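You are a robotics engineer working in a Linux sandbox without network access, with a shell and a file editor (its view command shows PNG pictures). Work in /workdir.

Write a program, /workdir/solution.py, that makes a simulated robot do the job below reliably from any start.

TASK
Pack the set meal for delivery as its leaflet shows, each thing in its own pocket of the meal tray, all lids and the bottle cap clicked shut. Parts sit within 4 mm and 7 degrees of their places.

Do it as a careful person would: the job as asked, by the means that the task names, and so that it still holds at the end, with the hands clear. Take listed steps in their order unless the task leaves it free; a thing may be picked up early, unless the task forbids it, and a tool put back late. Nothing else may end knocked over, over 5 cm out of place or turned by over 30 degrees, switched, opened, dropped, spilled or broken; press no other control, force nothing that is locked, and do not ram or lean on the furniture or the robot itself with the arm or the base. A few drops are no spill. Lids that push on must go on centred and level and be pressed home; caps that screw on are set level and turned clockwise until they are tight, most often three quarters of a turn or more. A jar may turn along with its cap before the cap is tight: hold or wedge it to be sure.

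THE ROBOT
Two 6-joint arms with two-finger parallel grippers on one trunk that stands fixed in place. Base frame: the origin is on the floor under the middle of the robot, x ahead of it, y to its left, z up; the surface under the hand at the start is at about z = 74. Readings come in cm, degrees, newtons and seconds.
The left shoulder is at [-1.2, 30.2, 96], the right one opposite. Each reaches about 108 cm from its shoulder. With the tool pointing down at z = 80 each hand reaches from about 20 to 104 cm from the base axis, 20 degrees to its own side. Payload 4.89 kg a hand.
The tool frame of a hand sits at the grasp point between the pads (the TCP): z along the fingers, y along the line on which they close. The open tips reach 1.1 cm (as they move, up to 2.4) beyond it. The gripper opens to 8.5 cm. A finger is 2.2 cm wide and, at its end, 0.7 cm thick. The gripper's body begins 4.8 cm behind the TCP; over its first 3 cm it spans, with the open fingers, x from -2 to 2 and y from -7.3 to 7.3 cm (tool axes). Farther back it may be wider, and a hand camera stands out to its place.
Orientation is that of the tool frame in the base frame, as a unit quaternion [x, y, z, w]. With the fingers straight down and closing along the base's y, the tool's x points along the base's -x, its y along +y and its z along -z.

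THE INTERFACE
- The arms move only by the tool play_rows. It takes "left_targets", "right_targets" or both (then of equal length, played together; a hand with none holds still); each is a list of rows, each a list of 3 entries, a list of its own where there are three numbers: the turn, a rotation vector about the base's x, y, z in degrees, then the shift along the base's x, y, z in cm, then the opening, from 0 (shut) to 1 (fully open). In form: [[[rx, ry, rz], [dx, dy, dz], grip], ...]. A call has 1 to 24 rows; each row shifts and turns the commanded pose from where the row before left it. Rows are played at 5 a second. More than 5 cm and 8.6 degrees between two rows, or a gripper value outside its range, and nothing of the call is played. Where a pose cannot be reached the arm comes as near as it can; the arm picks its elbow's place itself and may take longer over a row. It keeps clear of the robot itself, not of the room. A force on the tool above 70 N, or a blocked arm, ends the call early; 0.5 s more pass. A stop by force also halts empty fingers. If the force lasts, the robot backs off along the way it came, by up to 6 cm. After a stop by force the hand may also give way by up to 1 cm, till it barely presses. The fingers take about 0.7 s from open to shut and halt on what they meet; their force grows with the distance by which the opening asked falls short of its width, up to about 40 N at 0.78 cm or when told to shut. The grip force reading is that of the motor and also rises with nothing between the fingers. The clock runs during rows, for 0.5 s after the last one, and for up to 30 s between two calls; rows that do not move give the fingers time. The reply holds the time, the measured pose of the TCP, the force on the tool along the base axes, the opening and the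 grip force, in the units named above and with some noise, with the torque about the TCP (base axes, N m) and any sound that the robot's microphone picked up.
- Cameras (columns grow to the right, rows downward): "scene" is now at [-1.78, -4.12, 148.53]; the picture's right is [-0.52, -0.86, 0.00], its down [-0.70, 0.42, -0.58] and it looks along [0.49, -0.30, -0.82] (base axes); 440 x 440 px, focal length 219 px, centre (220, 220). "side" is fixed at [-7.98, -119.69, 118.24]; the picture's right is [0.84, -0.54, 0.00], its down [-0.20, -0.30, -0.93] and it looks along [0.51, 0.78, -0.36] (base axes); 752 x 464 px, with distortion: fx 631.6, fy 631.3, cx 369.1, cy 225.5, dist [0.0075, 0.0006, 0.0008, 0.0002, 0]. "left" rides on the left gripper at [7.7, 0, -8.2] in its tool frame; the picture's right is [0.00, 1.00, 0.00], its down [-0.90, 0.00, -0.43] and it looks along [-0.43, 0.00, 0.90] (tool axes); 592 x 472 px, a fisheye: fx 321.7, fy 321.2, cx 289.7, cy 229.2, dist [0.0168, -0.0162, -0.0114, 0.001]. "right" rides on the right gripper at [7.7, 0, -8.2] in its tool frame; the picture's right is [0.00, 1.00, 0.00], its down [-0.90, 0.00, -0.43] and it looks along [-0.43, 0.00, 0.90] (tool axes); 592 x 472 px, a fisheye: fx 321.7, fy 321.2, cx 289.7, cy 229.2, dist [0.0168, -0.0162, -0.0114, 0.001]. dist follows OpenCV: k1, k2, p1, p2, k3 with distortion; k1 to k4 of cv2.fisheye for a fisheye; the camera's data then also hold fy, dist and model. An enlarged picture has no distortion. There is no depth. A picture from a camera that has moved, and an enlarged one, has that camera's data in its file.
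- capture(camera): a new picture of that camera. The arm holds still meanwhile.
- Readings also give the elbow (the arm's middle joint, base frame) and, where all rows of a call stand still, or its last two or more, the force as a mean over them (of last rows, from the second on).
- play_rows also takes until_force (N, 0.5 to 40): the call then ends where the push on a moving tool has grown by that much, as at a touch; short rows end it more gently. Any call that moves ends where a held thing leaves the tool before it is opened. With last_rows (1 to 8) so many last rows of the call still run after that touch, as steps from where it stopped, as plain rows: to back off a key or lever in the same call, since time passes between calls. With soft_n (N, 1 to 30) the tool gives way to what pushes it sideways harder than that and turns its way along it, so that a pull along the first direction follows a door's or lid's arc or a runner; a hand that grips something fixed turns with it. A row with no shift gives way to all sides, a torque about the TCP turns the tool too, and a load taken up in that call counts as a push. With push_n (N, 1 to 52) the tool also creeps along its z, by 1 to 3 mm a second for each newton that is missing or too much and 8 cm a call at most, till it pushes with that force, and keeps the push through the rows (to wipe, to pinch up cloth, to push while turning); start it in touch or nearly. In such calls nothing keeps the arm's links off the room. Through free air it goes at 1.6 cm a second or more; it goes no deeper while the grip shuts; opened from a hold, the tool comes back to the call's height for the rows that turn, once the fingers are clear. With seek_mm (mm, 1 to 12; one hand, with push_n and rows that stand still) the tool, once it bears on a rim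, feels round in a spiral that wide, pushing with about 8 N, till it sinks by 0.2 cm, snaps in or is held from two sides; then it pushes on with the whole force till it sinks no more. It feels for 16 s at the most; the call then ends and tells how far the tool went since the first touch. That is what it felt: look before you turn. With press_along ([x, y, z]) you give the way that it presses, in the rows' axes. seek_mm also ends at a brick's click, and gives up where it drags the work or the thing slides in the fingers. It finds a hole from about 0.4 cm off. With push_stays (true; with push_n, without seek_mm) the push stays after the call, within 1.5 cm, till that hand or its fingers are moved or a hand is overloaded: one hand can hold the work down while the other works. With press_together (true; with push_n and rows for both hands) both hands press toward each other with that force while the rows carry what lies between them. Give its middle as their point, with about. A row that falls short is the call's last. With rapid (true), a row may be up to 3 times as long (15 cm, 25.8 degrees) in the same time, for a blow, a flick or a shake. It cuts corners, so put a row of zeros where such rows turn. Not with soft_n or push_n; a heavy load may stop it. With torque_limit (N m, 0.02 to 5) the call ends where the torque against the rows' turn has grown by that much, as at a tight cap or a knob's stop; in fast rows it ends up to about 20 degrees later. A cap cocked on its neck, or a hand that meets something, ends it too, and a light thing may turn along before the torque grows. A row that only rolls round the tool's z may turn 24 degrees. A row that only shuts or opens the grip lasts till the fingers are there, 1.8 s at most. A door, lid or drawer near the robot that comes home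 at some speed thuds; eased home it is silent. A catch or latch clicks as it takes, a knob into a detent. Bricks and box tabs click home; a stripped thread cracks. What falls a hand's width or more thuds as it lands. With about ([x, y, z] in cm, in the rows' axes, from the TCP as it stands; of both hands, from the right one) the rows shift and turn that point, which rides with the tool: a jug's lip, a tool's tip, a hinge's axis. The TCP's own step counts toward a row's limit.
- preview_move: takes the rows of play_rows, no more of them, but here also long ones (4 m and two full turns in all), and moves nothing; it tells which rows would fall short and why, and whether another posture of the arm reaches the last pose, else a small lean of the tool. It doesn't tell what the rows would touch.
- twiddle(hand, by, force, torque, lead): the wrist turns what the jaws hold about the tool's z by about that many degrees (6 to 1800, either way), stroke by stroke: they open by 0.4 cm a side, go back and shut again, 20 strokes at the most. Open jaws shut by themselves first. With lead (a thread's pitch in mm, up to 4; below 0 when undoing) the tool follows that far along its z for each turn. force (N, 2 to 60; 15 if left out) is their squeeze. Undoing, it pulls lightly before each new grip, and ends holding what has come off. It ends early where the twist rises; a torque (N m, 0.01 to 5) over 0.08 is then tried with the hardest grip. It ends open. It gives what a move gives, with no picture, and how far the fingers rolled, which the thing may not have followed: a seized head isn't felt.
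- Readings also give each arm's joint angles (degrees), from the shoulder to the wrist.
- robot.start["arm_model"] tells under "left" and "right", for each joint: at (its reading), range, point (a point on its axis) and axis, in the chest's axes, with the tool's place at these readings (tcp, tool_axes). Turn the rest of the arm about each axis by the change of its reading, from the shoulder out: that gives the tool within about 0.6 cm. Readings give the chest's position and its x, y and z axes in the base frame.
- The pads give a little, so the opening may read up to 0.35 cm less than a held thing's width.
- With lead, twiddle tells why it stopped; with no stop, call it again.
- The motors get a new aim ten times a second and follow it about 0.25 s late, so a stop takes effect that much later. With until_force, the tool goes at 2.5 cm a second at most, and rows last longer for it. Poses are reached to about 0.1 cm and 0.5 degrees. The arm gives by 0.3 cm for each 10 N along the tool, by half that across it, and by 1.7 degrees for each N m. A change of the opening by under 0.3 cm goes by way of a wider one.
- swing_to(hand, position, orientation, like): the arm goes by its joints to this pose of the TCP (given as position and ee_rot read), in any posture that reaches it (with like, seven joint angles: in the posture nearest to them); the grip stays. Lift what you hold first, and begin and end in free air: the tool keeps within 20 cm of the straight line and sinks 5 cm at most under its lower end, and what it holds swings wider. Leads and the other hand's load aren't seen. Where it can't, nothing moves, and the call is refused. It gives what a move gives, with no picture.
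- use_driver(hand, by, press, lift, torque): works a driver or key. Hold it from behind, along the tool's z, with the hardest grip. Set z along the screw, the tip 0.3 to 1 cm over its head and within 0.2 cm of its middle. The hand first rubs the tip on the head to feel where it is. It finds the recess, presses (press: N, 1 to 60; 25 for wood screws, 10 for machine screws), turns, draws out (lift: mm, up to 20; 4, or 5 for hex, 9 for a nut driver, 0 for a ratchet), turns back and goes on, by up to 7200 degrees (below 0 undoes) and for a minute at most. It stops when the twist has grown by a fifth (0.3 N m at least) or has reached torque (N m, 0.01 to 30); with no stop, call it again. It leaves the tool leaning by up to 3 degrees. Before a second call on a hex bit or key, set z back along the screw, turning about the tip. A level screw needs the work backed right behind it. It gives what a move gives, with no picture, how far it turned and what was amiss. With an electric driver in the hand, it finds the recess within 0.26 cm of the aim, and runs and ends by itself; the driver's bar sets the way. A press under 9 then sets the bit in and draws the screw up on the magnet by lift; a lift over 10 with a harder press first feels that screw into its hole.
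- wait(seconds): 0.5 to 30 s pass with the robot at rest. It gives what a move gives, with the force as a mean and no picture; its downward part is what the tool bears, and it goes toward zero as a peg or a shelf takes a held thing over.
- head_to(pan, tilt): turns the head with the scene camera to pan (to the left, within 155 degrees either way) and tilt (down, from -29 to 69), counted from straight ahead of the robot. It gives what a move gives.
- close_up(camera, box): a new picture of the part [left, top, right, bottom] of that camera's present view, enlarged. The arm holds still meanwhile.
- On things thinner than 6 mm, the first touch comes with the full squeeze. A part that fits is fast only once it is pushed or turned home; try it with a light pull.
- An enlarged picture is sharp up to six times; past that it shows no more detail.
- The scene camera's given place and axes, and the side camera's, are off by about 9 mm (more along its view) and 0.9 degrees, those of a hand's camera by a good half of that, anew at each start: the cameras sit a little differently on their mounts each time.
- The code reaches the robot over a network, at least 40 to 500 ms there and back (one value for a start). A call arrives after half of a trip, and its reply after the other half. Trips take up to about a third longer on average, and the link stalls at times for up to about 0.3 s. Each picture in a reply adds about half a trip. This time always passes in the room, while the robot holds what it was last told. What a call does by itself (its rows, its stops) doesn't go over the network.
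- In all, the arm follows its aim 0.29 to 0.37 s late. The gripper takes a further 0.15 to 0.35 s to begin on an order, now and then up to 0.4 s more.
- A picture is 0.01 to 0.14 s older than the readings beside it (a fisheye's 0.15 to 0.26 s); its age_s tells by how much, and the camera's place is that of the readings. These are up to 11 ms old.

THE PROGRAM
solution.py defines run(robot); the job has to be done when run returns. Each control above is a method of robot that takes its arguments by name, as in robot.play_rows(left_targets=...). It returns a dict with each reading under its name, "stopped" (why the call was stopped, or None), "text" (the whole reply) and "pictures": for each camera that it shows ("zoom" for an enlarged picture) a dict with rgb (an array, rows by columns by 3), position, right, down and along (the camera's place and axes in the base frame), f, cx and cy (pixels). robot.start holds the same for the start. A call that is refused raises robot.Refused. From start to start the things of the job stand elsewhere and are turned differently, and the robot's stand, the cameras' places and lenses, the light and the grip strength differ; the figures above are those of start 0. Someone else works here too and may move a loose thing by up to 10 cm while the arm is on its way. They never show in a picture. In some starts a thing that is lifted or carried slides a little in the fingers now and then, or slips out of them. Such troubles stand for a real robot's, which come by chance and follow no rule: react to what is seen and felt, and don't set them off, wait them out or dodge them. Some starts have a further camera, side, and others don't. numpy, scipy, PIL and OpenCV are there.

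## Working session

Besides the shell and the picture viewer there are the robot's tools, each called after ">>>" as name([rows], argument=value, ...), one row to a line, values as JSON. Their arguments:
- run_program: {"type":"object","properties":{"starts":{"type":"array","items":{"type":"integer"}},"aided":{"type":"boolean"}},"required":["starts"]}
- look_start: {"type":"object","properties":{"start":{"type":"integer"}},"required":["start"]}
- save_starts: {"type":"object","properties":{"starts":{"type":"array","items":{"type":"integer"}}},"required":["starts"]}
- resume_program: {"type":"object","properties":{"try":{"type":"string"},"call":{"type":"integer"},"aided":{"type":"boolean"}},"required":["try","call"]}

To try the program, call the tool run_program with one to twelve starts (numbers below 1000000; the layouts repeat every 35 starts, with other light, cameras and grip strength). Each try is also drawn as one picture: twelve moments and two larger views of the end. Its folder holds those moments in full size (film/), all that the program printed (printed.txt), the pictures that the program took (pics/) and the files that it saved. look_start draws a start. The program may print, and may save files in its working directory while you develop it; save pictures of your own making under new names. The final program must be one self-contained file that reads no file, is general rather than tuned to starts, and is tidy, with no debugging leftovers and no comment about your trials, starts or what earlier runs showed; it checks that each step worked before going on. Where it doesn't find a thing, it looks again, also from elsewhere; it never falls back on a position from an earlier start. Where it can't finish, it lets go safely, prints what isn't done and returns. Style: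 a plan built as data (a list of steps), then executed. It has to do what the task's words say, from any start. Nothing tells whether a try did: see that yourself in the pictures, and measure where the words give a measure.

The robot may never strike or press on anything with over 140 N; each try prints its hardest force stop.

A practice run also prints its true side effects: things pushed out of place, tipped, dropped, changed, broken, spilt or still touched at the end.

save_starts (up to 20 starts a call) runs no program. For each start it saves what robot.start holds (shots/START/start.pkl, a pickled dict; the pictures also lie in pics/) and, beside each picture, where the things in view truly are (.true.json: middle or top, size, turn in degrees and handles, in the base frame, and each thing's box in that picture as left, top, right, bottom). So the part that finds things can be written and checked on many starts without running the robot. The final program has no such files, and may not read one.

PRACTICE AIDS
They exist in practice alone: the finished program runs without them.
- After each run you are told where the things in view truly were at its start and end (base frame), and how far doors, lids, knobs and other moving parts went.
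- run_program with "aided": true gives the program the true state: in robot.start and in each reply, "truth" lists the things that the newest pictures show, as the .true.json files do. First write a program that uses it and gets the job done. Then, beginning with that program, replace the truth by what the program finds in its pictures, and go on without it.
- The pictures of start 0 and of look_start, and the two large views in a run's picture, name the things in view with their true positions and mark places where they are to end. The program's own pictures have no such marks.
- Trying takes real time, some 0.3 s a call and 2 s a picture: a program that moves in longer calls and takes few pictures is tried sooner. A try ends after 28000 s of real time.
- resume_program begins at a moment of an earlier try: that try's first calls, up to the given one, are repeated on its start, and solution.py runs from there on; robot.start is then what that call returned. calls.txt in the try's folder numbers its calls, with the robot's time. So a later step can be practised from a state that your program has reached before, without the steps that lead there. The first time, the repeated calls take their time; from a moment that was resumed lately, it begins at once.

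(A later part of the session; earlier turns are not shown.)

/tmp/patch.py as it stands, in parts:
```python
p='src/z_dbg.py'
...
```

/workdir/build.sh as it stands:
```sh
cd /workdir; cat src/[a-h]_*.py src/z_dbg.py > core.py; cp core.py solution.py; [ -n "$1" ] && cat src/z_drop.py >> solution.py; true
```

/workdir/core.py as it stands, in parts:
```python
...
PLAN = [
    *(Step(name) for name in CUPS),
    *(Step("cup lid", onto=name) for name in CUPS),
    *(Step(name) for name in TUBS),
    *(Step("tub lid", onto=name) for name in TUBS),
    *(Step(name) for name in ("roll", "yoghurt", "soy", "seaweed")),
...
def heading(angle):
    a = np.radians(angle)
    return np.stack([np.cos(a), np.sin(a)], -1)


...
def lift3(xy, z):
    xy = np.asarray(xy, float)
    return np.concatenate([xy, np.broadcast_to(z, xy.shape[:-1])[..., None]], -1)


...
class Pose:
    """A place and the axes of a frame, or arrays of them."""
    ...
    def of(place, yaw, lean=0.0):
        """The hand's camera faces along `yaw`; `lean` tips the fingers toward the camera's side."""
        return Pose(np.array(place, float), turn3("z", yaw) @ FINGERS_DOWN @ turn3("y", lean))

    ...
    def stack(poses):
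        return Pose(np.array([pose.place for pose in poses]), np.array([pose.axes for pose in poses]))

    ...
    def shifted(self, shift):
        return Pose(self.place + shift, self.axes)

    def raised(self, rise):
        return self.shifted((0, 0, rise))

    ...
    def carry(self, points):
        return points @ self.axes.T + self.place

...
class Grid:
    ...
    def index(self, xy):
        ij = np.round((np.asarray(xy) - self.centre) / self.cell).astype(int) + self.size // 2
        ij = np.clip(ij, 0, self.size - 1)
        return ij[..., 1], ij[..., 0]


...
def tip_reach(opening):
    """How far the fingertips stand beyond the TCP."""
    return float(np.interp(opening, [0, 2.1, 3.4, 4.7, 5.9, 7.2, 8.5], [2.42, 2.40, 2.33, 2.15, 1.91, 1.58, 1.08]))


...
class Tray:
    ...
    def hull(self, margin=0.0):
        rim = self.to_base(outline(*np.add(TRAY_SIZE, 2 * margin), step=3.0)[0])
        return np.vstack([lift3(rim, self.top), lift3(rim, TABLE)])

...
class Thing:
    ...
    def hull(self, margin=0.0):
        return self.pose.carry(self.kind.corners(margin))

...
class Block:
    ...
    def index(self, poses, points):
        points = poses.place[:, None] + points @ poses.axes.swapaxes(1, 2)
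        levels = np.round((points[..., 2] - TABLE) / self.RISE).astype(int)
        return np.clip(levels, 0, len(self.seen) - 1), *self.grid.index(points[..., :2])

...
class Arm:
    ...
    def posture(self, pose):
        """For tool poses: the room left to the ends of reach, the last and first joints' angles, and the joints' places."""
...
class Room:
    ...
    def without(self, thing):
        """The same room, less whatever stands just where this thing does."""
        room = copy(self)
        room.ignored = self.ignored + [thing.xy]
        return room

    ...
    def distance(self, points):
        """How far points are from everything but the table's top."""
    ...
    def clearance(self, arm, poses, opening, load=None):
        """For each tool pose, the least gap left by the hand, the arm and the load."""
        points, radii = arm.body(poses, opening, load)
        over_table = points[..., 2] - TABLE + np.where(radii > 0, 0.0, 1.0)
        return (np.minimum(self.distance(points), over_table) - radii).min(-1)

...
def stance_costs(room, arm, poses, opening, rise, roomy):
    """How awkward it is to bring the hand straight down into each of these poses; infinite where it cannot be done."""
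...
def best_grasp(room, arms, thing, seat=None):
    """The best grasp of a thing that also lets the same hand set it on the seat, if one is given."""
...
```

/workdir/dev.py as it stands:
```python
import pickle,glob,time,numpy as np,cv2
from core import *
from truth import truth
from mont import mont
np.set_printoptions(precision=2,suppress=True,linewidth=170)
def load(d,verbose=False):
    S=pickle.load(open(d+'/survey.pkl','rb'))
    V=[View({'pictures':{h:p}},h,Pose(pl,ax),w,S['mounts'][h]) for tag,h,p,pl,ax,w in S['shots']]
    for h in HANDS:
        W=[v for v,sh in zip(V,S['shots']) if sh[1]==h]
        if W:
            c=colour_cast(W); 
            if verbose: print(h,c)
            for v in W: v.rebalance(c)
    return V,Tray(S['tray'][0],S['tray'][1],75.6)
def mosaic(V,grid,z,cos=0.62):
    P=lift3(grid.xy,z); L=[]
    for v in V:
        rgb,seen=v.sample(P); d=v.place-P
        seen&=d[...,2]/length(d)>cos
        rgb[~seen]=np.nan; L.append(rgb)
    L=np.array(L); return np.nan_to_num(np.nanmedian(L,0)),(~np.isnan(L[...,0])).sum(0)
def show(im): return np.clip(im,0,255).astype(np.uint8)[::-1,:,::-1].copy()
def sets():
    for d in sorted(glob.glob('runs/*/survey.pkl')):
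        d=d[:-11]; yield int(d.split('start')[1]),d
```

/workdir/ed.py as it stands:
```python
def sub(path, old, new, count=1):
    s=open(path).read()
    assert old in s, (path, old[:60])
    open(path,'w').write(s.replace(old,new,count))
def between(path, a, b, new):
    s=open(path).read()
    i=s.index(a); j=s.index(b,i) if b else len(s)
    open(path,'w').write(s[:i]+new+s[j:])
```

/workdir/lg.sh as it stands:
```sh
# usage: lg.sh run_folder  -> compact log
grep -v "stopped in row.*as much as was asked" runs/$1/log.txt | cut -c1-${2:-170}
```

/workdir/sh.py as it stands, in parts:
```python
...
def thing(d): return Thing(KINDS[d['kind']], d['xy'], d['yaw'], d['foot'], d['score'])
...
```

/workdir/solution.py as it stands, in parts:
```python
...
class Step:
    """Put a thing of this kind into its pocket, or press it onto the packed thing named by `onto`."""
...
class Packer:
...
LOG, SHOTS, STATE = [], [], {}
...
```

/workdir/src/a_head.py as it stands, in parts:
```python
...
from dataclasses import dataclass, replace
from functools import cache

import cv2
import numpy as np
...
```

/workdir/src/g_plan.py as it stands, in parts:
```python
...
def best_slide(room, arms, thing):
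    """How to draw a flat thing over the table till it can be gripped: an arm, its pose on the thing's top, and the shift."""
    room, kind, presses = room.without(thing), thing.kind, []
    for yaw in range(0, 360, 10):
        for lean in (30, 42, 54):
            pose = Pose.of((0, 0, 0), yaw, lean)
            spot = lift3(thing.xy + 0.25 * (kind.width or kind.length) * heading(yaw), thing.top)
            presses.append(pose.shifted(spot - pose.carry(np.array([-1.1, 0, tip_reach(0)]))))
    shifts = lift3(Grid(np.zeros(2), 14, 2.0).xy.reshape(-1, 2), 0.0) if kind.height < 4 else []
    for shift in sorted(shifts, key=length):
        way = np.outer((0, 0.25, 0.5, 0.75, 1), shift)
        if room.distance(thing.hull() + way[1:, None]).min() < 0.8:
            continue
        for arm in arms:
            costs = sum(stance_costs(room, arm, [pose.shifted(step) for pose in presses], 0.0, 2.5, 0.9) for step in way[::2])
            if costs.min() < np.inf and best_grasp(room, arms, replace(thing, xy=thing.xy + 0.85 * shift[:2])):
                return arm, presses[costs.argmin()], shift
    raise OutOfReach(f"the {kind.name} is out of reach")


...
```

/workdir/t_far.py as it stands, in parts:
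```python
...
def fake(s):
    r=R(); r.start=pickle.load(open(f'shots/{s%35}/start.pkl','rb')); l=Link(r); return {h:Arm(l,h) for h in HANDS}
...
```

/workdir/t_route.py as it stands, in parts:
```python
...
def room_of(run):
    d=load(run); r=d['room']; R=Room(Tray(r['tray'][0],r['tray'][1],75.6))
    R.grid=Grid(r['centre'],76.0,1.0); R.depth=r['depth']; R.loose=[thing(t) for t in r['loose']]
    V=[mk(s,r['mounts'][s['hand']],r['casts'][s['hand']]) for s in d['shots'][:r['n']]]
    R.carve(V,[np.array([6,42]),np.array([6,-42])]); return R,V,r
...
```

>>> run_program(starts=[10,13,14,15,18,19], aided=true)

```text
start 10: the program ran to its end; ended at 849 s after 383 calls; force stops 0; side effects: none; picture: runs/018_start10/film.png
truly, at the start (base frame, cm): meal tray middle [65.4, 7.1, 74.8], turned 44.0 degrees; kimchi cup middle [62.1, 42.4, 75.9], turned -97.0 degrees; pickled radish cup middle [40.1, 7.0, 75.9], turned 121.0 degrees; spinach cup middle [54.9, 50.1, 75.9], turned 31.0 degrees; braised bean cup middle [46.8, 18.0, 75.9], turned -58.0 degrees; carrot salad cup middle [37.1, 15.7, 75.9], turned -42.0 degrees; rice tub middle [105.4, 4.4, 75.9], turned -64.0 degrees; rolled omelette tub middle [90.0, -28.0, 75.9], turned 144.0 degrees; foil rice roll middle [76.0, -21.8, 75.9], turned 60.0 degrees; yoghurt drink middle [44.4, 43.6, 77.7], turned -163.0 degrees; soy sauce bottle middle [30.5, 18.6, 76.5], turned -77.0 degrees; seaweed packet middle [85.1, -35.0, 76.2], turned -83.0 degrees; cutlery box middle [97.8, -3.5, 75.1], turned -40.0 degrees; round lid middle [55.9, 22.8, 74.5], turned -50.0 degrees; round lid middle [63.3, 31.3, 74.5], turned 123.0 degrees; round lid middle [53.7, 34.6, 74.5], turned -78.0 degrees
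truly, at the end (base frame, cm): meal tray middle [65.4, 7.1, 74.8], turned 44.0 degrees; kimchi cup middle [51.3, 6.0, 76.3], turned -128.0 degrees; pickled radish cup middle [56.5, 11.0, 76.3], turned 135.0 degrees; spinach cup middle [61.9, 16.0, 76.3], turned -15.0 degrees; braised bean cup middle [66.9, 20.9, 76.3], turned -54.0 degrees; carrot salad cup middle [72.9, 16.1, 76.3], turned -28.0 degrees; rice tub middle [105.4, 4.4, 75.9], turned -64.0 degrees; rolled omelette tub middle [66.2, 9.8, 76.3], turned -136.0 degrees; foil rice roll middle [64.0, -2.0, 76.3], turned 44.0 degrees; yoghurt drink middle [71.7, 5.5, 78.1], turned 161.0 degrees; soy sauce bottle middle [75.0, 8.9, 76.9], turned -33.0 degrees; seaweed packet middle [78.4, 11.3, 76.6], turned 44.0 degrees; cutlery box middle [70.4, -2.4, 75.5], turned 44.0 degrees; round lid middle [66.9, 20.9, 77.9], turned -45.0 degrees; round lid middle [72.9, 16.1, 77.9], turned 117.0 degrees; round lid middle [61.9, 16.0, 77.9], turned -94.0 degrees
rice into its pocket: the rice is out of reach
seaweed into its pocket: the seaweed was not where it had been
rice into its pocket: the rice is out of reach
Not done: rice into its pocket, tub lid onto rice
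real 1122 s cpu 68 s, 95 pictures, 288 calls troubles 3

start 13: the program ran to its end; ended at 774 s after 347 calls; force stops 0; side effects: none; picture: runs/018_start13/film.png
truly, at the start (base frame, cm): meal tray middle [47.4, -44.5, 74.8], turned -89.0 degrees; kimchi cup middle [40.0, -17.7, 75.9], turned -109.0 degrees; pickled radish cup middle [28.8, -32.6, 75.9], turned 116.0 degrees; spinach cup middle [51.3, -13.2, 75.9], turned -90.0 degrees; braised bean cup middle [31.1, -8.1, 75.9], turned 72.0 degrees; carrot salad cup middle [30.0, -16.3, 75.9], turned 159.0 degrees; rice tub middle [50.0, -66.9, 75.9], turned -90.0 degrees; rolled omelette tub middle [40.7, -80.3, 75.9], turned -94.0 degrees; foil rice roll middle [31.1, -71.1, 75.9], turned 113.0 degrees; yoghurt drink middle [56.6, -4.0, 77.7], turned -126.0 degrees; soy sauce bottle middle [28.2, -0.2, 76.5], turned 141.0 degrees; seaweed packet middle [30.7, -83.7, 76.2], turned -152.0 degrees; cutlery box middle [62.5, -73.1, 75.1], turned 92.0 degrees; round lid middle [51.7, -22.6, 74.5], turned -100.0 degrees; round lid middle [70.3, -13.3, 74.5], turned 156.0 degrees; round lid middle [61.0, -18.8, 74.5], turned 127.0 degrees
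truly, at the end (base frame, cm): meal tray middle [47.4, -44.5, 74.8], turned -89.0 degrees; kimchi cup middle [56.2, -33.5, 76.3], turned -138.0 degrees; pickled radish cup middle [56.2, -40.8, 76.3], turned 106.0 degrees; spinach cup middle [56.5, -47.9, 76.3], turned -128.0 degrees; braised bean cup middle [56.5, -55.1, 76.3], turned 3.0 degrees; carrot salad cup middle [48.9, -56.2, 76.3], turned 100.0 degrees; rice tub middle [48.5, -35.3, 76.3], turned -89.0 degrees; rolled omelette tub middle [48.9, -47.0, 76.3], turned -89.0 degrees; foil rice roll middle [41.9, -37.4, 76.3], turned 91.0 degrees; yoghurt drink middle [42.1, -48.1, 78.1], turned -175.0 degrees; soy sauce bottle middle [42.1, -52.7, 76.9], turned 32.0 degrees; seaweed packet middle [41.6, -57.0, 76.6], turned -90.0 degrees; cutlery box middle [37.0, -41.8, 75.5], turned 91.0 degrees; round lid middle [56.2, -40.8, 77.9], turned -130.0 degrees; round lid middle [48.9, -56.2, 77.9], turned 107.0 degrees; round lid middle [56.5, -55.1, 77.9], turned 89.0 degrees
cup lid onto spinach: the cup lid was not where it had been
The meal is packed.
real 1039 s cpu 47 s, 80 pictures, 267 calls troubles 1

start 14: the program ran to its end; ended at 754 s after 359 calls; force stops 0; side effects: none; picture: runs/018_start14/film.png
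truly, at the start (base frame, cm): meal tray middle [51.5, -2.5, 74.8], turned -93.0 degrees; kimchi cup middle [63.9, 36.8, 75.9], turned 50.0 degrees; pickled radish cup middle [33.9, 22.6, 75.9], turned 24.0 degrees; spinach cup middle [54.6, 27.1, 75.9], turned -110.0 degrees; braised bean cup middle [32.8, 2.9, 75.9], turned 174.0 degrees; carrot salad cup middle [36.7, 35.2, 75.9], turned -101.0 degrees; rice tub middle [58.1, -28.4, 75.9], turned 35.0 degrees; rolled omelette tub middle [44.1, -42.2, 75.9], turned -93.0 degrees; foil rice roll middle [36.3, -28.8, 75.9], turned 114.0 degrees; yoghurt drink middle [76.8, 18.4, 77.7], turned 74.0 degrees; soy sauce bottle middle [43.8, 22.4, 76.5], turned 62.0 degrees; seaweed packet middle [34.9, -40.2, 76.2], turned -44.0 degrees; cutlery box middle [68.0, -37.4, 75.1], turned 88.0 degrees; round lid middle [53.0, 18.1, 74.5], turned -98.0 degrees; round lid middle [64.0, 17.9, 74.5], turned -95.0 degrees; round lid middle [62.9, 27.0, 74.5], turned -93.0 degrees
truly, at the end (base frame, cm): meal tray middle [51.7, -2.3, 74.8], turned -94.0 degrees; kimchi cup middle [61.5, 7.8, 76.3], turned 16.0 degrees; pickled radish cup middle [61.0, 0.7, 76.3], turned 10.0 degrees; spinach cup middle [60.5, -6.6, 76.3], turned -138.0 degrees; braised bean cup middle [59.9, -13.8, 76.3], turned 180.0 degrees; carrot salad cup middle [52.2, -13.9, 76.3], turned -155.0 degrees; rice tub middle [53.7, 6.6, 76.3], turned 86.0 degrees; rolled omelette tub middle [52.9, -4.9, 76.3], turned 86.0 degrees; foil rice roll middle [46.7, 5.2, 76.3], turned -94.0 degrees; yoghurt drink middle [46.0, -5.4, 78.1], turned 50.0 degrees; soy sauce bottle middle [45.7, -10.0, 76.9], turned -2.0 degrees; seaweed packet middle [44.7, -14.2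, 76.6], turned -95.0 degrees; cutlery box middle [41.5, 1.6, 75.5], turned -94.0 degrees; round lid middle [60.5, -6.6, 77.9], turned -122.0 degrees; round lid middle [52.2, -13.9, 77.9], turned -129.0 degrees; round lid middle [59.9, -13.8, 77.9], turned -127.0 degrees
The meal is packed.
real 1059 s cpu 50 s, 81 pictures, 278 calls troubles 0

start 15: the program ran to its end; ended at 842 s after 415 calls; force stops 0; side effects: none; picture: runs/018_start15/film.png
truly, at the start (base frame, cm): meal tray middle [69.2, -11.6, 74.8], turned -46.0 degrees; kimchi cup middle [47.4, 5.0, 75.9], turned -40.0 degrees; pickled radish cup middle [52.3, -20.4, 75.9], turned -126.0 degrees; spinach cup middle [40.0, 11.2, 75.9], turned -151.0 degrees; braised bean cup middle [46.4, -4.8, 75.9], turned -33.0 degrees; carrot salad cup middle [34.4, 1.6, 75.9], turned 155.0 degrees; rice tub middle [89.3, -24.8, 75.9], turned -62.0 degrees; rolled omelette tub middle [95.4, -43.2, 75.9], turned -50.0 degrees; foil rice roll middle [79.9, -41.2, 75.9], turned -61.0 degrees; yoghurt drink middle [55.1, 30.4, 77.7], turned -9.0 degrees; soy sauce bottle middle [51.2, 11.9, 76.5], turned -134.0 degrees; seaweed packet middle [91.8, -50.3, 76.2], turned -106.0 degrees; cutlery box middle [102.8, -25.6, 75.1], turned -41.0 degrees; round lid middle [56.5, 7.2, 74.5], turned -50.0 degrees; round lid middle [65.0, 13.7, 74.5], turned -38.0 degrees; round lid middle [54.1, 19.5, 74.5], turned -41.0 degrees
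truly, at the end (base frame, cm): meal tray middle [69.3, -11.6, 74.8], turned -46.0 degrees; kimchi cup middle [68.3, 2.3, 76.3], turned -36.0 degrees; pickled radish cup middle [73.3, -2.8, 76.3], turned -112.0 degrees; spinach cup middle [78.4, -8.1, 76.3], turned 174.0 degrees; braised bean cup middle [83.4, -13.3, 76.3], turned -49.0 degrees; carrot salad cup middle [78.5, -19.1, 76.3], turned 119.0 degrees; rice tub middle [63.9, -4.3, 76.3], turned -46.0 degrees; rolled omelette tub middle [72.0, -12.6, 76.3], turned -46.0 degrees; foil rice roll middle [60.4, -10.3, 76.3], turned -46.0 degrees; yoghurt drink middle [67.9, -18.0, 78.1], turned -45.0 degrees; soy sauce bottle middle [71.2, -21.3, 76.9], turned 161.0 degrees; seaweed packet middle [73.5, -24.8, 76.6], turned -46.0 degrees; cutlery box middle [59.5, -16.6, 75.5], turned -46.0 degrees; round lid middle [78.4, -8.1, 77.9], turned -45.0 degrees; round lid middle [83.4, -13.3, 77.9], turned -54.0 degrees; round lid middle [73.3, -2.8, 77.9], turned -78.0 degrees
roll into its pocket: the roll was not where it had been
The meal is packed.
real 1182 s cpu 55 s, 93 pictures, 322 calls troubles 1

start 18: the program ran to its end; ended at 783 s after 369 calls; force stops 0; side effects: none; picture: runs/018_start18/film.png
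truly, at the start (base frame, cm): meal tray middle [71.4, -3.4, 74.8], turned -90.0 degrees; kimchi cup middle [99.0, 37.7, 75.9], turned 100.0 degrees; pickled radish cup middle [58.3, 16.5, 75.9], turned -103.0 degrees; spinach cup middle [65.0, 25.5, 75.9], turned 107.0 degrees; braised bean cup middle [66.8, 18.0, 75.9], turned -85.0 degrees; carrot salad cup middle [55.9, 26.5, 75.9], turned -1.0 degrees; rice tub middle [75.0, -25.1, 75.9], turned -94.0 degrees; rolled omelette tub middle [68.9, -42.8, 75.9], turned -91.0 degrees; foil rice roll middle [57.3, -30.5, 75.9], turned -92.0 degrees; yoghurt drink middle [82.0, 39.3, 77.7], turned -173.0 degrees; soy sauce bottle middle [59.1, 35.1, 76.5], turned -127.0 degrees; seaweed packet middle [59.4, -41.3, 76.2], turned -67.0 degrees; cutlery box middle [89.5, -33.3, 75.1], turned -108.0 degrees; round lid middle [74.6, 21.5, 74.5], turned -83.0 degrees; round lid middle [83.2, 17.0, 74.5], turned -104.0 degrees; round lid middle [86.5, 26.4, 74.5], turned -95.0 degrees
truly, at the end (base frame, cm): meal tray middle [71.4, -3.3, 74.8], turned -90.0 degrees; kimchi cup middle [80.4, 7.4, 76.3], turned 80.0 degrees; pickled radish cup middle [80.4, 0.1, 76.3], turned -113.0 degrees; spinach cup middle [80.3, -7.0, 76.3], turned 97.0 degrees; braised bean cup middle [80.3, -14.2, 76.3], turned -115.0 degrees; carrot salad cup middle [72.7, -15.0, 76.3], turned -31.0 degrees; rice tub middle [72.7, 5.8, 76.3], turned -90.0 degrees; rolled omelette tub middle [72.8, -5.9, 76.3], turned 90.0 degrees; foil rice roll middle [66.0, 3.8, 76.3], turned 90.0 degrees; yoghurt drink middle [65.8, -6.9, 78.1], turned 147.0 degrees; soy sauce bottle middle [65.9, -11.4, 76.9], turned 154.0 degrees; seaweed packet middle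 [65.3, -15.7, 76.6], turned -90.0 degrees; cutlery box middle [60.8, -0.2, 75.5], turned -90.0 degrees; round lid middle [80.3, -7.0, 77.9], turned -94.0 degrees; round lid middle [72.7, -15.0, 77.9], turned -133.0 degrees; round lid middle [80.3, -14.2, 77.9], turned -125.0 degrees
The meal is packed.
real 1042 s cpu 50 s, 80 pictures, 289 calls troubles 0

start 19: the program ran to its end; ended at 819 s after 355 calls; force stops 0; side effects: none; picture: runs/018_start19/film.png
truly, at the start (base frame, cm): meal tray middle [67.0, -8.5, 74.8], turned -45.0 degrees; kimchi cup middle [51.5, 9.7, 75.9], turned -11.0 degrees; pickled radish cup middle [37.8, -3.8, 75.9], turned -38.0 degrees; spinach cup middle [52.2, -19.1, 75.9], turned -98.0 degrees; braised bean cup middle [37.6, 10.7, 75.9], turned -134.0 degrees; carrot salad cup middle [30.2, -0.8, 75.9], turned -39.0 degrees; rice tub middle [85.4, -22.4, 75.9], turned -44.0 degrees; rolled omelette tub middle [90.0, -37.6, 75.9], turned -48.0 degrees; foil rice roll middle [78.3, -40.7, 75.9], turned 104.0 degrees; yoghurt drink middle [51.1, 34.0, 77.7], turned -129.0 degrees; soy sauce bottle middle [41.4, 2.2, 76.5], turned -26.0 degrees; seaweed packet middle [87.0, -46.9, 76.2], turned -38.0 degrees; cutlery box middle [105.3, -20.4, 75.1], turned -5.0 degrees; round lid middle [38.7, 21.7, 74.5], turned -37.0 degrees; round lid middle [62.1, 17.8, 74.5], turned 68.0 degrees; round lid middle [65.5, 31.2, 74.5], turned -167.0 degrees
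truly, at the end (base frame, cm): meal tray middle [67.0, -8.5, 74.8], turned -45.0 degrees; kimchi cup middle [65.8, 5.5, 76.3], turned -16.0 degrees; pickled radish cup middle [70.9, 0.3, 76.3], turned -53.0 degrees; spinach cup middle [76.0, -4.8, 76.3], turned -92.0 degrees; braised bean cup middle [81.1, -9.9, 76.3], turned -168.0 degrees; carrot salad cup middle [76.2, -15.8, 76.3], turned -64.0 degrees; rice tub middle [61.7, -1.1, 76.3], turned -45.0 degrees; rolled omelette tub middle [69.8, -9.3, 76.3], turned -45.0 degrees; foil rice roll middle [58.0, -7.3, 76.3], turned 135.0 degrees; yoghurt drink middle [65.7, -14.8, 78.1], turned -174.0 degrees; soy sauce bottle middle [68.9, -18.1, 76.9], turned -30.0 degrees; seaweed packet middle [71.6, -21.6, 76.6], turned -46.0 degrees; cutlery box middle [57.5, -13.8, 75.5], turned -45.0 degrees; round lid middle [65.8, 5.5, 77.9], turned -53.0 degrees; round lid middle [81.1, -9.9, 77.9], turned 43.0 degrees; round lid middle [76.2, -15.8, 77.9], turned 157.0 degrees
The meal is packed.
real 1101 s cpu 52 s, 80 pictures, 275 calls troubles 0
```

```bash
cd /workdir; export OPENBLAS_NUM_THREADS=1; cat > an.sh <<'E'
# anomalies of a batch
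for r in runs/$1_start*; do echo "## $r"; awk '
/^==/{step=$2" "$3" "$4" "$5; n=0; head=$0; if ($0~/RELAY|slide/) print substr($0,1,110)}
/^  hover/{n++; if(n==2) print "  again:",substr(head,1,100)}
/^  sought/{print "  ",step,substr($0,1,60)}
/^!!/{print substr($0,1,120)}
/SLID/{print "  ",step,substr($0,3,12),substr($0,index($0,"slid"))}
/^  pick|^  placed/{f=$0; sub(/.*fit /,"",f); if (f+0<0.3) print "  weak",step,substr($0,1,70)}
' $r/log.txt; done
E
sh an.sh 018; tail -12 runs/018_start10/log.txt | cut -c1-260
```

```text
## runs/018_start10
   cup lid onto kimchi held #37 [-0 slid [-0.01 -0.08 -0.05 -0.   -0.83  0.  ] 0.53 w 5.72 SLID
   cup lid onto radish held #40 [-0 slid [-0.03 -0.05 -0.06  0.   -0.69  0.  ] 0.56 w 5.73 SLID
   cup lid onto spinach held #43 [-0 slid [-0.03 -0.09 -0.35  0.   -0.71  0.  ] 0.53 w 5.64 SLID
   cup lid onto spinach   sought [0.14 0.03 0.08] yaw 0.20 F [-1.13  0.25  5.64] T [
!! the rice is out of reach
  weak seaweed into its pocket   pick #66 [ 85.07 -35.2 ] [0.16 0.02] 0.33 fit 0.24 | truth [0.03 0.2
!! the seaweed was not where it had been
   seaweed into its pocket   sought [-0.3   0.06 -0.02] yaw 0.52 F [-0.52 -0.34  7.41] 
  again: == cutlery into its pocket  left lean 22 turn 0 [3.02 0.   3.92] cost 7.82 t 689.8
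!! the rice is out of reach
## runs/018_start13
  weak cup lid onto spinach   pick #37 [49.38 -1.52] [0.86 2.62] 0.0 fit 0.05 
!! the cup lid was not where it had been
## runs/018_start14
   cup lid onto radish held #40 [-0 slid [ 0.01  0.03 -0.03 -0.   -0.6  -0.  ] 0.41 w 5.63 SLID
   rice into its pocket held #52 [ 0 slid [ 0.05 -0.04 -0.05 -0.    0.   -0.07] 0.66 w 5.22 SLID
   omelette into its pocket held #55 [ 0 slid [ 0.22 -0.03 -0.06 -0.    0.1  -0.01] 0.75 w 5.19 SLID
   tub lid onto rice held #58 [-0 slid [ 0.06 -0.01  0.58 -0.    0.35 -0.  ] 0.55 w 5.9 SLID
   soy into its pocket held #70 [ 0 slid [-0.09 -0.02  0.2  -0.    0.12  0.  ] 0.56 w 2.38 SLID
   soy into its pocket   sought [ 0.22  0.07 -0.2 ] yaw -1.17 F [-1.15 -0.61  7.43]
   seaweed into its pocket   sought [-0.15  0.03 -0.  ] yaw -0.14 F [-1.17 -0.72  7.87]
## runs/018_start15
   cup lid onto beans held #50 [-0 slid [-0.03 -0.07 -0.09 -0.   -0.23  0.  ] 0.44 w 5.74 SLID
   tub lid onto rice held #63 [ 0 slid [-0.04  0.2   1.01 -0.    0.32  0.02] 0.44 w 5.88 SLID
  again: == tub lid onto rice  right lean 8 turn -180 [-0.13  0.    2.2 ] cost 1.75 t 531.0
   tub lid onto rice held #65 [ 0 slid [ 0.13  0.06 -0.05 -0.03  4.51  0.16] 0.42 w 5.88 SLID
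  again: == tub lid onto omelette  right lean 22 turn 0 [0.3  0.   2.34] cost 2.78 t 582.6
!! the roll was not where it had been
## runs/018_start18
   cup lid onto radish held #39 [-0 slid [ 0.    0.04 -0.06 -0.   -0.05 -0.  ] 0.58 w 5.72 SLID
   cup lid onto spinach held #42 [ 0 slid [ 0.04  0.03 -0.04  0.    0.24 -0.  ] 0.55 w 5.72 SLID
   cup lid onto carrot   sought [-0.03 -0.07 -0.02] yaw -0.18 F [-0.69  0.73  6.05]
  weak tub lid onto omelette   placed #61 [72.79 -4.75] [0.1  1.03] 0.1 fit 0.14 
   yoghurt into its pocket held #66 [-0 slid [-0.03  0.03 -0.04 -0.    0.01 -0.  ] 0.73 w 3.81 SLID
   seaweed into its pocket   sought [-0.09 -0.11 -0.01] yaw -0.35 F [-0.83 -0.39  7.36]
## runs/018_start19
  weak cup lid onto radish   pick #38 [27.09  8.52] [-0.02  0.  ] 0.0 fit 0.25 
  weak cup lid onto spinach   placed #43 [75.82 -4.71] [0.   0.02] 0.0 fit 0.29 
   rice into its pocket held #51 [-0 slid [-0.02 -0.04  0.03  0.    0.2  -0.13] 0.73 w 5.19 SLID
  weak tub lid onto rice   placed #58 [62.22 -1.93] [ 0.69 -0.76] -0.04 fit 0.25 
  weak tub lid onto omelette   placed #61 [69.16 -8.79] [-0.55  0.56] 0.24 fit 0.26 
   roll into its pocket held #63 [ 0 slid [-0.06 -0.05  0.08 -0.   -0.04 -0.16] 0.62 w 4.01 SLID
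   seaweed into its pocket   sought [0.03 0.04 0.01] yaw -0.07 F [-1.21 -0.38  7.55] T 
   cutlery into its pocket held #78 [-0 slid [-0.08 -0.06  0.13 -0.06  0.01 -0.15] 0.57 w 2.41 SLID
  tray [-0.02 -0.02] -0.03 0.91 118
  hover [-0.    0.03  1.48] yaw -0.24 F [-0.3 -0.3 -0.4] T [-0.01, 0.0, -0.02] clicks 7
  lowered [ 0.04 -0.09  1.21] yaw -0.35 F [0.  0.7 0.5] T [-0.01, 0.01, -0.02] clicks 7
  held #79 [-0.42  0.   -0.17  0.03 -0.   -0.06] 0.62 slid [ 0.16  0.   -0.06  0.01 -0.81 -0.03] 0.67 w 2.37 
      truth held [-0.18  0.1  -0.12] tilt 0
  tray [-0. -0.] -0.03 0.88 113
  hover [-0.04 -0.05  1.46] yaw 0.25 F [-0.3  0.1 -0.7] T [-0.01, -0.02, 0.02] clicks 7
  lowered [-0.12 -0.08  0.01] yaw 0.14 F [ 0.8 -0.7  0.6] T [0.04, 0.0, -0.02] clicks 7
  placed #80 [70.37 -2.47] [0.02 0.12] 0.18 fit 0.78 | truth [0.03 0.07] -0.2 tilt 0 z 74.4
spotted [('rice', [105.2, 4.3], 0.86), ('tub lid', [99.2, -17.7], 0.75)] lacking []
!! the rice is out of reach
real 1122 s cpu 68 s, 95 pictures, 288 calls
```

```bash
cd /workdir; export OPENBLAS_NUM_THREADS=1; cat > t_far6.py <<'E'
from t_route import *
R,V,r=room_of('018_start10'); A=list(fake(10).values())
for a in A: a.calibrated=r['cal'][a.hand]
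print(r['cal'])
R.done=[p for p in PLAN if p.kind!='rice' and p.onto!='rice']
R.loose=[t for t in R.loose if t.kind.name=='rice' or t.kind.name=='tub lid' and t.xy[0]>95]
t=[t for t in R.loose if t.kind.name=='rice'][0]; kind=t.kind; room=R.without(t); thing=t
pickle.dump(R,open('/tmp/room10b.pkl','wb'))
presses=[]
for yaw in range(0, 360, 10):
    for lean in (30, 42, 54):
        pose = Pose.of((0, 0, 0), yaw, lean)
        spot = lift3(thing.xy + 0.25 * (kind.width or kind.length) * heading(yaw), thing.top)
        presses.append(pose.shifted(spot - pose.carry(np.array([-1.1, 0, tip_reach(0)]))))
a=A[0]
P=Pose.stack(presses); sp,roll=a.posture(P)[:2]; sp=np.minimum(sp,a.posture(P.raised(2.5))[0]); c=room.clearance(a,P,0.0)
print([(round(p.yaw),round(p.lean),round(s,1),round(q),round(x,1)) for p,s,q,x in zip(presses,sp,roll,c) if s>-1])
for dy in range(2,-15,-2):
    o=''
    for dx in range(-14,1,2):
        shift=np.array([dx,dy,0.]); way = np.outer((0, 0.25, 0.5, 0.75, 1), shift)
        f=room.distance(thing.hull() + way[1:, None]).min()
        costs = sum(stance_costs(room, a, [pose.shifted(step) for pose in presses], 0.0, 2.5, 0.9) for step in way[::2])
        g=f>0 and best_grasp(room,A,replace(thing,xy=thing.xy+0.85*shift[:2]))
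        o+='%5.1f %s%s'%(f,'P' if costs.min()<np.inf else '-','G' if g else '-')
    print('%3d'%dy,o)
E
python t_far6.py 2>&1 | sed 's/np.float64//g'
```

```text
{'left': True, 'right': True}
[(-240, 54, (-0.2), -138, (-13.2)), (-230, 42, (-0.1), -145, (-11.3)), (-230, 54, (1.5), -149, (-12.8)), (-220, 42, (1.0), -155, (-8.9)), (-220, 54, (2.8), -159, (-10.2)), (-210, 42, (1.7), -165, (-6.9)), (-210, 54, (3.5), -167, (-7.4)), (-200, 42, (1.8), -174, (-4.8)), (-200, 54, (3.7), -175, (-4.8)), (-190, 42, (1.4), 177, (-2.8)), (-190, 54, (3.1), 177, (-2.3)), (-180, 42, (0.4), 168, (-0.6)), (-180, 54, (2.0), 170, (-0.1)), (-170, 42, (-0.9), 158, (0.6)), (-170, 54, (0.3), 162, (0.6))]
  2  -0.6 -- -1.5 -- -1.2 -- -1.6 -- -0.8 -- -0.3 --  0.6 --  1.9 P-
  0   0.4 -G -0.5 --  0.0 -- -0.0 --  0.7 --  1.5 --  2.3 --  3.3 P-
 -2   1.2 -G  0.8 --  1.4 --  1.7 --  2.5 --  3.2 --  3.4 P-  3.7 --
 -4   2.1 -G  2.3 --  2.8 --  3.2 --  3.5 --  3.7 --  3.9 P-  4.1 --
 -6   3.0 -G  3.2 -G  3.4 --  3.7 --  3.9 --  4.1 P-  4.3 --  4.5 --
 -8   3.5 -G  3.7 -G  3.5 --  2.7 --  2.5 --  3.6 --  4.8 --  5.0 --
-10   3.5 -G  2.5 -G  1.7 -G  0.9 --  0.8 P-  2.4 --  3.9 --  5.4 --
-12   2.0 -G  0.7 -G -0.1 -- -0.7 -- -0.4 --  1.1 --  2.7 --  4.2 --
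-14   0.4 -G -0.9 -- -1.0 -- -1.0 -- -1.0 -- -0.2 --  1.4 --  2.9 --
```

```bash
cd /workdir; export OPENBLAS_NUM_THREADS=1; python - <<'E'
from ed import *
between('src/g_plan.py','    for yaw in range(0, 360, 10):\n        for lean in (30, 42, 54):','    shifts = lift3(Grid','''    alongs = (0, -0.33, 0.33) if kind.width else (0,)
    for yaw, lean, along in product(range(0, 360, 10), (30, 42, 54), alongs):
        pose = Pose.of((0, 0, 0), yaw, lean)
        spot = thing.xy + along * kind.length * heading(thing.yaw) + 0.2 * (kind.width or kind.length) * heading(yaw)
        presses.append(pose.shifted(lift3(spot, thing.top) - pose.carry(np.array([-1.1, 0, tip_reach(0)]))))
''')
sub('src/a_head.py','from functools import cache\n','from functools import cache\nfrom itertools import product\n')
E
sh build.sh; cat > t_far5.py <<'E'
from dev import *
from t_far import fake
A=list(fake(10).values())
for a in A: a.calibrated=True
for f in ('/tmp/room10.pkl','/tmp/room10b.pkl'):
  R=pickle.load(open(f,'rb'))
  t=[t for t in R.loose if t.kind.name=='rice'][0]; k=t.kind
  t0=time.time()
  try: r=best_slide(R,A,t); print(r[0].hand,r[1].place,r[1].yaw,r[1].lean,r[2])
  except Trouble as e: print(e)
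  print(time.time()-t0)
E
python t_far5.py; grep -n "" runs/018_start10/calls.txt | sed -n '1,3p;368,400p' | cut -c1-150
```

```text
the rice is out of reach
7.829747676849365
left [102.25   6.98  80.33] -170.0 42.0 [-12.  -6.   0.]
25.037089347839355
1:1 4.8 s play_rows
2:2 9.2 s play_rows
3:3 14.6 s play_rows
368:368 803.2 s play_rows
369:369 804.2 s play_rows
370:370 809.7 s play_rows
371:371 811.4 s play_rows
372:372 811.6 s capture
373:373 817.4 s play_rows
374:374 822.2 s play_rows
375:375 822.4 s capture
376:376 825.0 s play_rows
377:377 825.2 s capture
378:378 827.9 s play_rows
379:379 828.0 s capture
380:380 830.6 s play_rows
381:381 830.9 s capture
382:382 846.5 s play_rows
383:383 848.4 s play_rows
```

```bash
cd /workdir; sh build.sh; cat >> solution.py <<'E'

_wt = Packer.work_through
def work_through(self, plan):
    if not STATE.get('once'): _wt(self, [Step('cutlery'), Step('omelette'), Step('tub lid', 'omelette'), Step('rice'), Step('tub lid', 'rice')])
    STATE['once'] = 1
Packer.work_through = work_through
E
```

```text
(no output)
```

>>> run_program(starts=[45,80], aided=true)

```text
start 45: the program ran to its end; ended at 586 s after 232 calls; force stops 0; side effects: none; picture: runs/019_start45/film.png
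truly, at the start (base frame, cm): meal tray middle [65.4, 7.1, 74.8], turned 44.0 degrees; kimchi cup middle [62.1, 42.4, 75.9], turned -97.0 degrees; pickled radish cup middle [40.1, 7.0, 75.9], turned 121.0 degrees; spinach cup middle [54.9, 50.1, 75.9], turned 31.0 degrees; braised bean cup middle [46.8, 18.0, 75.9], turned -58.0 degrees; carrot salad cup middle [37.1, 15.7, 75.9], turned -42.0 degrees; rice tub middle [105.4, 4.4, 75.9], turned -64.0 degrees; rolled omelette tub middle [90.0, -28.0, 75.9], turned 144.0 degrees; foil rice roll middle [76.0, -21.8, 75.9], turned 60.0 degrees; yoghurt drink middle [44.4, 43.6, 77.7], turned -163.0 degrees; soy sauce bottle middle [30.5, 18.6, 76.5], turned -77.0 degrees; seaweed packet middle [85.1, -35.0, 76.2], turned -83.0 degrees; cutlery box middle [97.8, -3.5, 75.1], turned -40.0 degrees; round lid middle [55.9, 22.8, 74.5], turned -50.0 degrees; round lid middle [63.3, 31.3, 74.5], turned 123.0 degrees; round lid middle [53.7, 34.6, 74.5], turned -78.0 degrees
truly, at the end (base frame, cm): meal tray middle [65.4, 7.1, 74.8], turned 44.0 degrees; kimchi cup middle [62.1, 42.4, 75.9], turned -97.0 degrees; pickled radish cup middle [40.1, 7.0, 75.9], turned 121.0 degrees; spinach cup middle [54.9, 50.1, 75.9], turned 31.0 degrees; braised bean cup middle [46.8, 18.0, 75.9], turned -58.0 degrees; carrot salad cup middle [37.1, 15.7, 75.9], turned -42.0 degrees; rice tub middle [58.0, 1.8, 76.3], turned -136.0 degrees; rolled omelette tub middle [66.4, 9.9, 76.3], turned -136.0 degrees; foil rice roll middle [76.0, -21.8, 75.9], turned 60.0 degrees; yoghurt drink middle [44.4, 43.6, 77.7], turned -163.0 degrees; soy sauce bottle middle [30.5, 18.6, 76.5], turned -77.0 degrees; seaweed packet middle [85.1, -35.0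, 76.2], turned -83.0 degrees; cutlery box middle [70.5, -2.5, 75.5], turned -136.0 degrees; round lid middle [55.9, 22.8, 74.5], turned -50.0 degrees; round lid middle [63.3, 31.3, 74.5], turned 123.0 degrees; round lid middle [53.7, 34.6, 74.5], turned -78.0 degrees
tub lid onto rice: the tub lid is not in its place
Not done: kimchi into its pocket, radish into its pocket, spinach into its pocket, beans into its pocket, carrot into its pocket, cup lid onto kimchi, cup lid onto radish, cup lid onto spinach, cup lid onto beans, cup lid onto carrot, roll into its pocket, yoghurt into its pocket, soy into its pocket, seaweed into its pocket, cap onto soy
real 717 s cpu 65 s, 54 pictures, 178 calls troubles 1

start 80: the program ran to its end; ended at 450 s after 184 calls; force stops 0; side effects: none; picture: runs/019_start80/film.png
truly, at the start (base frame, cm): meal tray middle [65.4, 7.1, 74.8], turned 44.0 degrees; kimchi cup middle [62.1, 42.4, 75.9], turned -97.0 degrees; pickled radish cup middle [40.1, 7.0, 75.9], turned 121.0 degrees; spinach cup middle [54.9, 50.1, 75.9], turned 31.0 degrees; braised bean cup middle [46.8, 18.0, 75.9], turned -58.0 degrees; carrot salad cup middle [37.1, 15.7, 75.9], turned -42.0 degrees; rice tub middle [105.4, 4.4, 75.9], turned -64.0 degrees; rolled omelette tub middle [90.0, -28.0, 75.9], turned 144.0 degrees; foil rice roll middle [76.0, -21.8, 75.9], turned 60.0 degrees; yoghurt drink middle [44.4, 43.6, 77.7], turned -163.0 degrees; soy sauce bottle middle [30.5, 18.6, 76.5], turned -77.0 degrees; seaweed packet middle [85.1, -35.0, 76.2], turned -83.0 degrees; cutlery box middle [97.8, -3.5, 75.1], turned -40.0 degrees; round lid middle [55.9, 22.8, 74.5], turned -50.0 degrees; round lid middle [63.3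, 31.3, 74.5], turned 123.0 degrees; round lid middle [53.7, 34.6, 74.5], turned -78.0 degrees
truly, at the end (base frame, cm): meal tray middle [65.5, 7.1, 74.8], turned 44.0 degrees; kimchi cup middle [62.1, 42.4, 75.9], turned -97.0 degrees; pickled radish cup middle [40.1, 7.0, 75.9], turned 121.0 degrees; spinach cup middle [54.9, 50.1, 75.9], turned 31.0 degrees; braised bean cup middle [46.8, 18.0, 75.9], turned -58.0 degrees; carrot salad cup middle [37.1, 15.7, 75.9], turned -42.0 degrees; rice tub middle [58.1, 1.8, 76.3], turned -136.0 degrees; rolled omelette tub middle [66.3, 9.9, 76.3], turned -136.0 degrees; foil rice roll middle [76.0, -21.8, 75.9], turned 60.0 degrees; yoghurt drink middle [44.4, 43.6, 77.7], turned -163.0 degrees; soy sauce bottle middle [30.5, 18.6, 76.5], turned -77.0 degrees; seaweed packet middle [85.1, -35.0, 76.2], turned -83.0 degrees; cutlery box middle [70.5, -2.5, 75.5], turned -136.0 degrees; round lid middle [55.9, 22.8, 74.5], turned -50.0 degrees; round lid middle [63.3, 31.3, 74.5], turned 123.0 degrees; round lid middle [53.7, 34.6, 74.5], turned -78.0 degrees
Not done: kimchi into its pocket, radish into its pocket, spinach into its pocket, beans into its pocket, carrot into its pocket, cup lid onto kimchi, cup lid onto radish, cup lid onto spinach, cup lid onto beans, cup lid onto carrot, roll into its pocket, yoghurt into its pocket, soy into its pocket, seaweed into its pocket, cap onto soy
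real 563 s cpu 57 s, 42 pictures, 142 calls troubles 0
```

```bash
cd /workdir; sh build.sh; sh lg.sh 019_start45 190 | sed -n '/== slide/,$p' | grep -v "^spotted"; echo; sh lg.sh 019_start80 150 | sed -n '/== slide/,/set down/p' | grep -v "^spotted"
```

```text
== slide rice left [101.83   6.58  80.11] -160.0 54.0 [-12.  -4.   0.]
  pick #31 [105.39   4.44] [0.01 0.07] 2.16 fit 0.45 | truth [ 0.01 -0.04] -0.2 tilt 0 z 74.0
  touched [-0.    0.07 -0.03] yaw -0.22 F [-0.6 -0.4  0. ] T [-0.01, -0.04, -0.01] clicks 1
  slid [-11.96  -3.88  -0.03] yaw -0.18 F [2.7 0.3 7.5] T [0.04, -0.09, 0.02] clicks 1
== rice into its pocket RELAY right lean 40 turn -204 [-0.49  0.22  4.08] cost 7.58 t 372.1
  pick #35 [93.38  0.47] [-0.01  0.04] 2.22 fit 0.58 | truth [0.12 0.03] -0.2 tilt 0 z 74.0
  gripped 5.25 5.2 [-0.22  0.27  2.74] [ 0.11  0.09 -0.12]
  set down at [88.9 -0.3] 0.0
== rice into its pocket  right lean -8 turn 0 [-0.07  0.    3.98] cost 1.72 t 403.8
  pick #36 [89.21 -0.23] [0.31 0.07] 0.06 fit 0.53 | truth [-0.01  0.03] -0.1 tilt 0 z 74.0
  gripped 5.17 5.2 [-0.03  0.16  0.06] [ 0.    0.02 -0.07]
  held #37 [ 0.03 -0.05 -0.    0.    0.    0.03] 0.48 slid [ 0.03 -0.03 -0.05 -0.01 -0.12 -0.05] 0.52 w 5.17 
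      truth held [ 0.01 -0.13  0.02] tilt 0
  tray [-0.06  0.01] 0.01 0.88 210
  hover [-0.02 -0.    1.45] yaw 0.02 F [ 0.2  0.5 -1.8] T [-0.01, 0.01, 0.01] clicks 1
  lowered [ 0.01 -0.01  0.02] yaw -0.10 F [-0.6 -1.4  1.3] T [0.0, -0.1, 0.0] clicks 1
  placed #38 [57.96  1.78] [ 0.01 -0.04] 0.46 fit 0.46 | truth [0.04 0.02] -0.7 tilt 0 z 74.4
== tub lid onto rice  right lean 30 turn 0 [0.35 0.   2.36] cost 3.76 t 432.9
  pick #39 [ 99.14 -17.51] [ 0.   -0.13] 0.46 fit 0.24 
  gripped 5.9 5.88 [-0.22 -0.07  0.16] [-0.06  0.01 -0.  ]
  held #40 [-0.04 -0.02 -0.02 -0.   -0.    0.  ] 0.29 slid [-0.02 -0.03 -0.06 -0.08 -0.83  0.14] 0.31 w 5.9 
  below #40 [57.98  1.81] [ 0.03 -0.01] 0.44 fit 0.34 | truth [ 0.02 -0.01] -0.7 tilt 0 z 74.4
  tray [0.04 0.03] -0.04 0.61 59
  hover [0.09 0.04 1.05] yaw 0.17 F [-0.4  0.4 -0.1] T [-0.03, 0.0, -0.03] clicks 1
  lowered [0.08 0.05 0.76] yaw 0.05 F [-0.4  0.6 -0.1] T [-0.03, 0.01, -0.01] clicks 1
  held #41 [-0.04  0.02 -0.02 -0.21 -0.    0.37] 0.3 slid [ 0.03  0.   -0.03 -0.02  1.54  0.04] 0.35 w 5.95 
  below #41 [57.99  1.81] [ 0.   -0.05] 0.59 fit 0.38 | truth [ 0.01 -0.01] 0.2 tilt 0 z 74.4
  tray [-0.    0.02] 0.06 0.62 61
  hover [-0.03  0.04  1.05] yaw 0.05 F [-0.5  0.4  0.2] T [-0.02, -0.01, -0.03] clicks 1
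  lowered [0.06 0.06 0.61] yaw 0.18 F [-0.6 -0.3  0.1] T [0.02, 0.03, -0.01] clicks 1
  held #42 [ 0.03  0.01  0.02 -0.1  -0.    0.17] 0.32 slid [ 0.02  0.02  0.06 -0.08  0.16  0.13] 0.33 w 5.89 
  below #42 [57.98  1.8 ] [-0.01 -0.07] 0.56 fit 0.34 | truth [0.02 0.  ] 0.2 tilt 0 z 74.4
  tray [-0.   -0.02] -0.06 0.61 58
  hover [-0.02 -0.02  1.13] yaw -0.05 F [-0.1 -0.9  0.5] T [0.02, -0.01, 0.0] clicks 1
  lowered [0.02 0.04 0.43] yaw -0.06 F [-0.7 -0.2  0.4] T [0.0, 0.05, 0.0] clicks 1
  pressed [0.07 0.07 0.36] yaw -0.14 F [0.7 0.1 0.5] T [0.0, 0.05, 0.0] clicks 1
  pressed [ 0.11  0.08 -0.16] yaw -0.09 F [ 0.2  0.7 27.2] T [-0.2, 0.22, -0.03] clicks 1
  placed #43 [58.66  2.47] [0.69 0.61] 2.15 fit 0.14 
!! the tub lid is not in its place
  fallen #48 tub lid about [57.98  1.86] [(0.65, 0.34, [58.1, 2.0, 78.4], 4), (0.46, 0.22, [62.5, -2.2, 76.0], 20)] None
  rescue right [58.22  2.05 79.92] yaw 45 lean 4 roll 0.01 5.88 7.68
  rescued w 5.92 [-0.05  0.05  0.03] yaw -0.14 F [0.   0.04 0.22] T [0.03, -0.01, 0.0] clicks 1
  set down at [82.9 -4.3] 60.0
== tub lid onto rice  right lean 0 turn 0 [0.   0.   2.06] cost 0.97 t 556.0
  pick #51 [82.9  -4.33] [ 0.   -0.03] -0.05 fit 0.42 
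  gripped 5.86 5.88 [-0.14  0.01 -0.2 ] [-0.08  0.   -0.08]
  held #52 [-0.03 -0.04 -0.    0.   -0.   -0.14] 0.49 slid [-0.02 -0.04 -0.03  0.    0.4  -0.24] 0.51 w 5.86 
  below #52 [57.93  1.8 ] [-0.04 -0.06] 0.46 fit 0.49 | truth [ 0.07 -0.  ] -0.7 tilt 0 z 74.4
  tray [ 0.01 -0.01] 0.09 0.95 105
  hover [ 0.03 -0.04  1.13] yaw 0.12 F [ 0.4 -0.1  0. ] T [0.0, -0.02, -0.02] clicks 1
     > 573.5 stopped in row 7 (right hand): touch ['heard: snap']
  lowered [ 0.06  0.06 -0.01] yaw 0.12 F [0.5 0.5 1.1] T [0.09, -0.07, -0.01] clicks 2
  placed #53 [58.35  2.72] [0.36 0.88] 0.44 fit 0.2 
real 717 s cpu 65 s, 54 pictures, 178 calls

== slide rice left [101.89   6.48  80.11] -160.0 54.0 [-12.  -6.   0.]
  pick #31 [105.42   4.37] [-0.02  0.09] 2.18 fit 0.51 | truth [-0.02  0.03] -0.2 tilt 0 z 74.0
  touched [-0.11 -0.09 -0.03] yaw 0.35 F [0.2 0.1 1.2] T [0.02, 0.01, -0.02] clicks 1
  slid [-12.02  -6.    -0.06] yaw 0.45 F [3.  1.6 6.8] T [0.09, -0.15, 0.0] clicks 1
== rice into its pocket RELAY right lean 30 turn 24 [0.38 0.17 4.13] cost 7.09 t 366.3
  pick #35 [93.59 -1.38] [-0.08  0.25] -2.47 fit 0.71 | truth [ 0.01 -0.02] 0.5 tilt 0 z 74.0
  gripped 5.33 5.2 [ 0.18 -0.15  2.28] [ 0.08  0.   -0.18]
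  set down at [91.6 -1. ] 0.0
```

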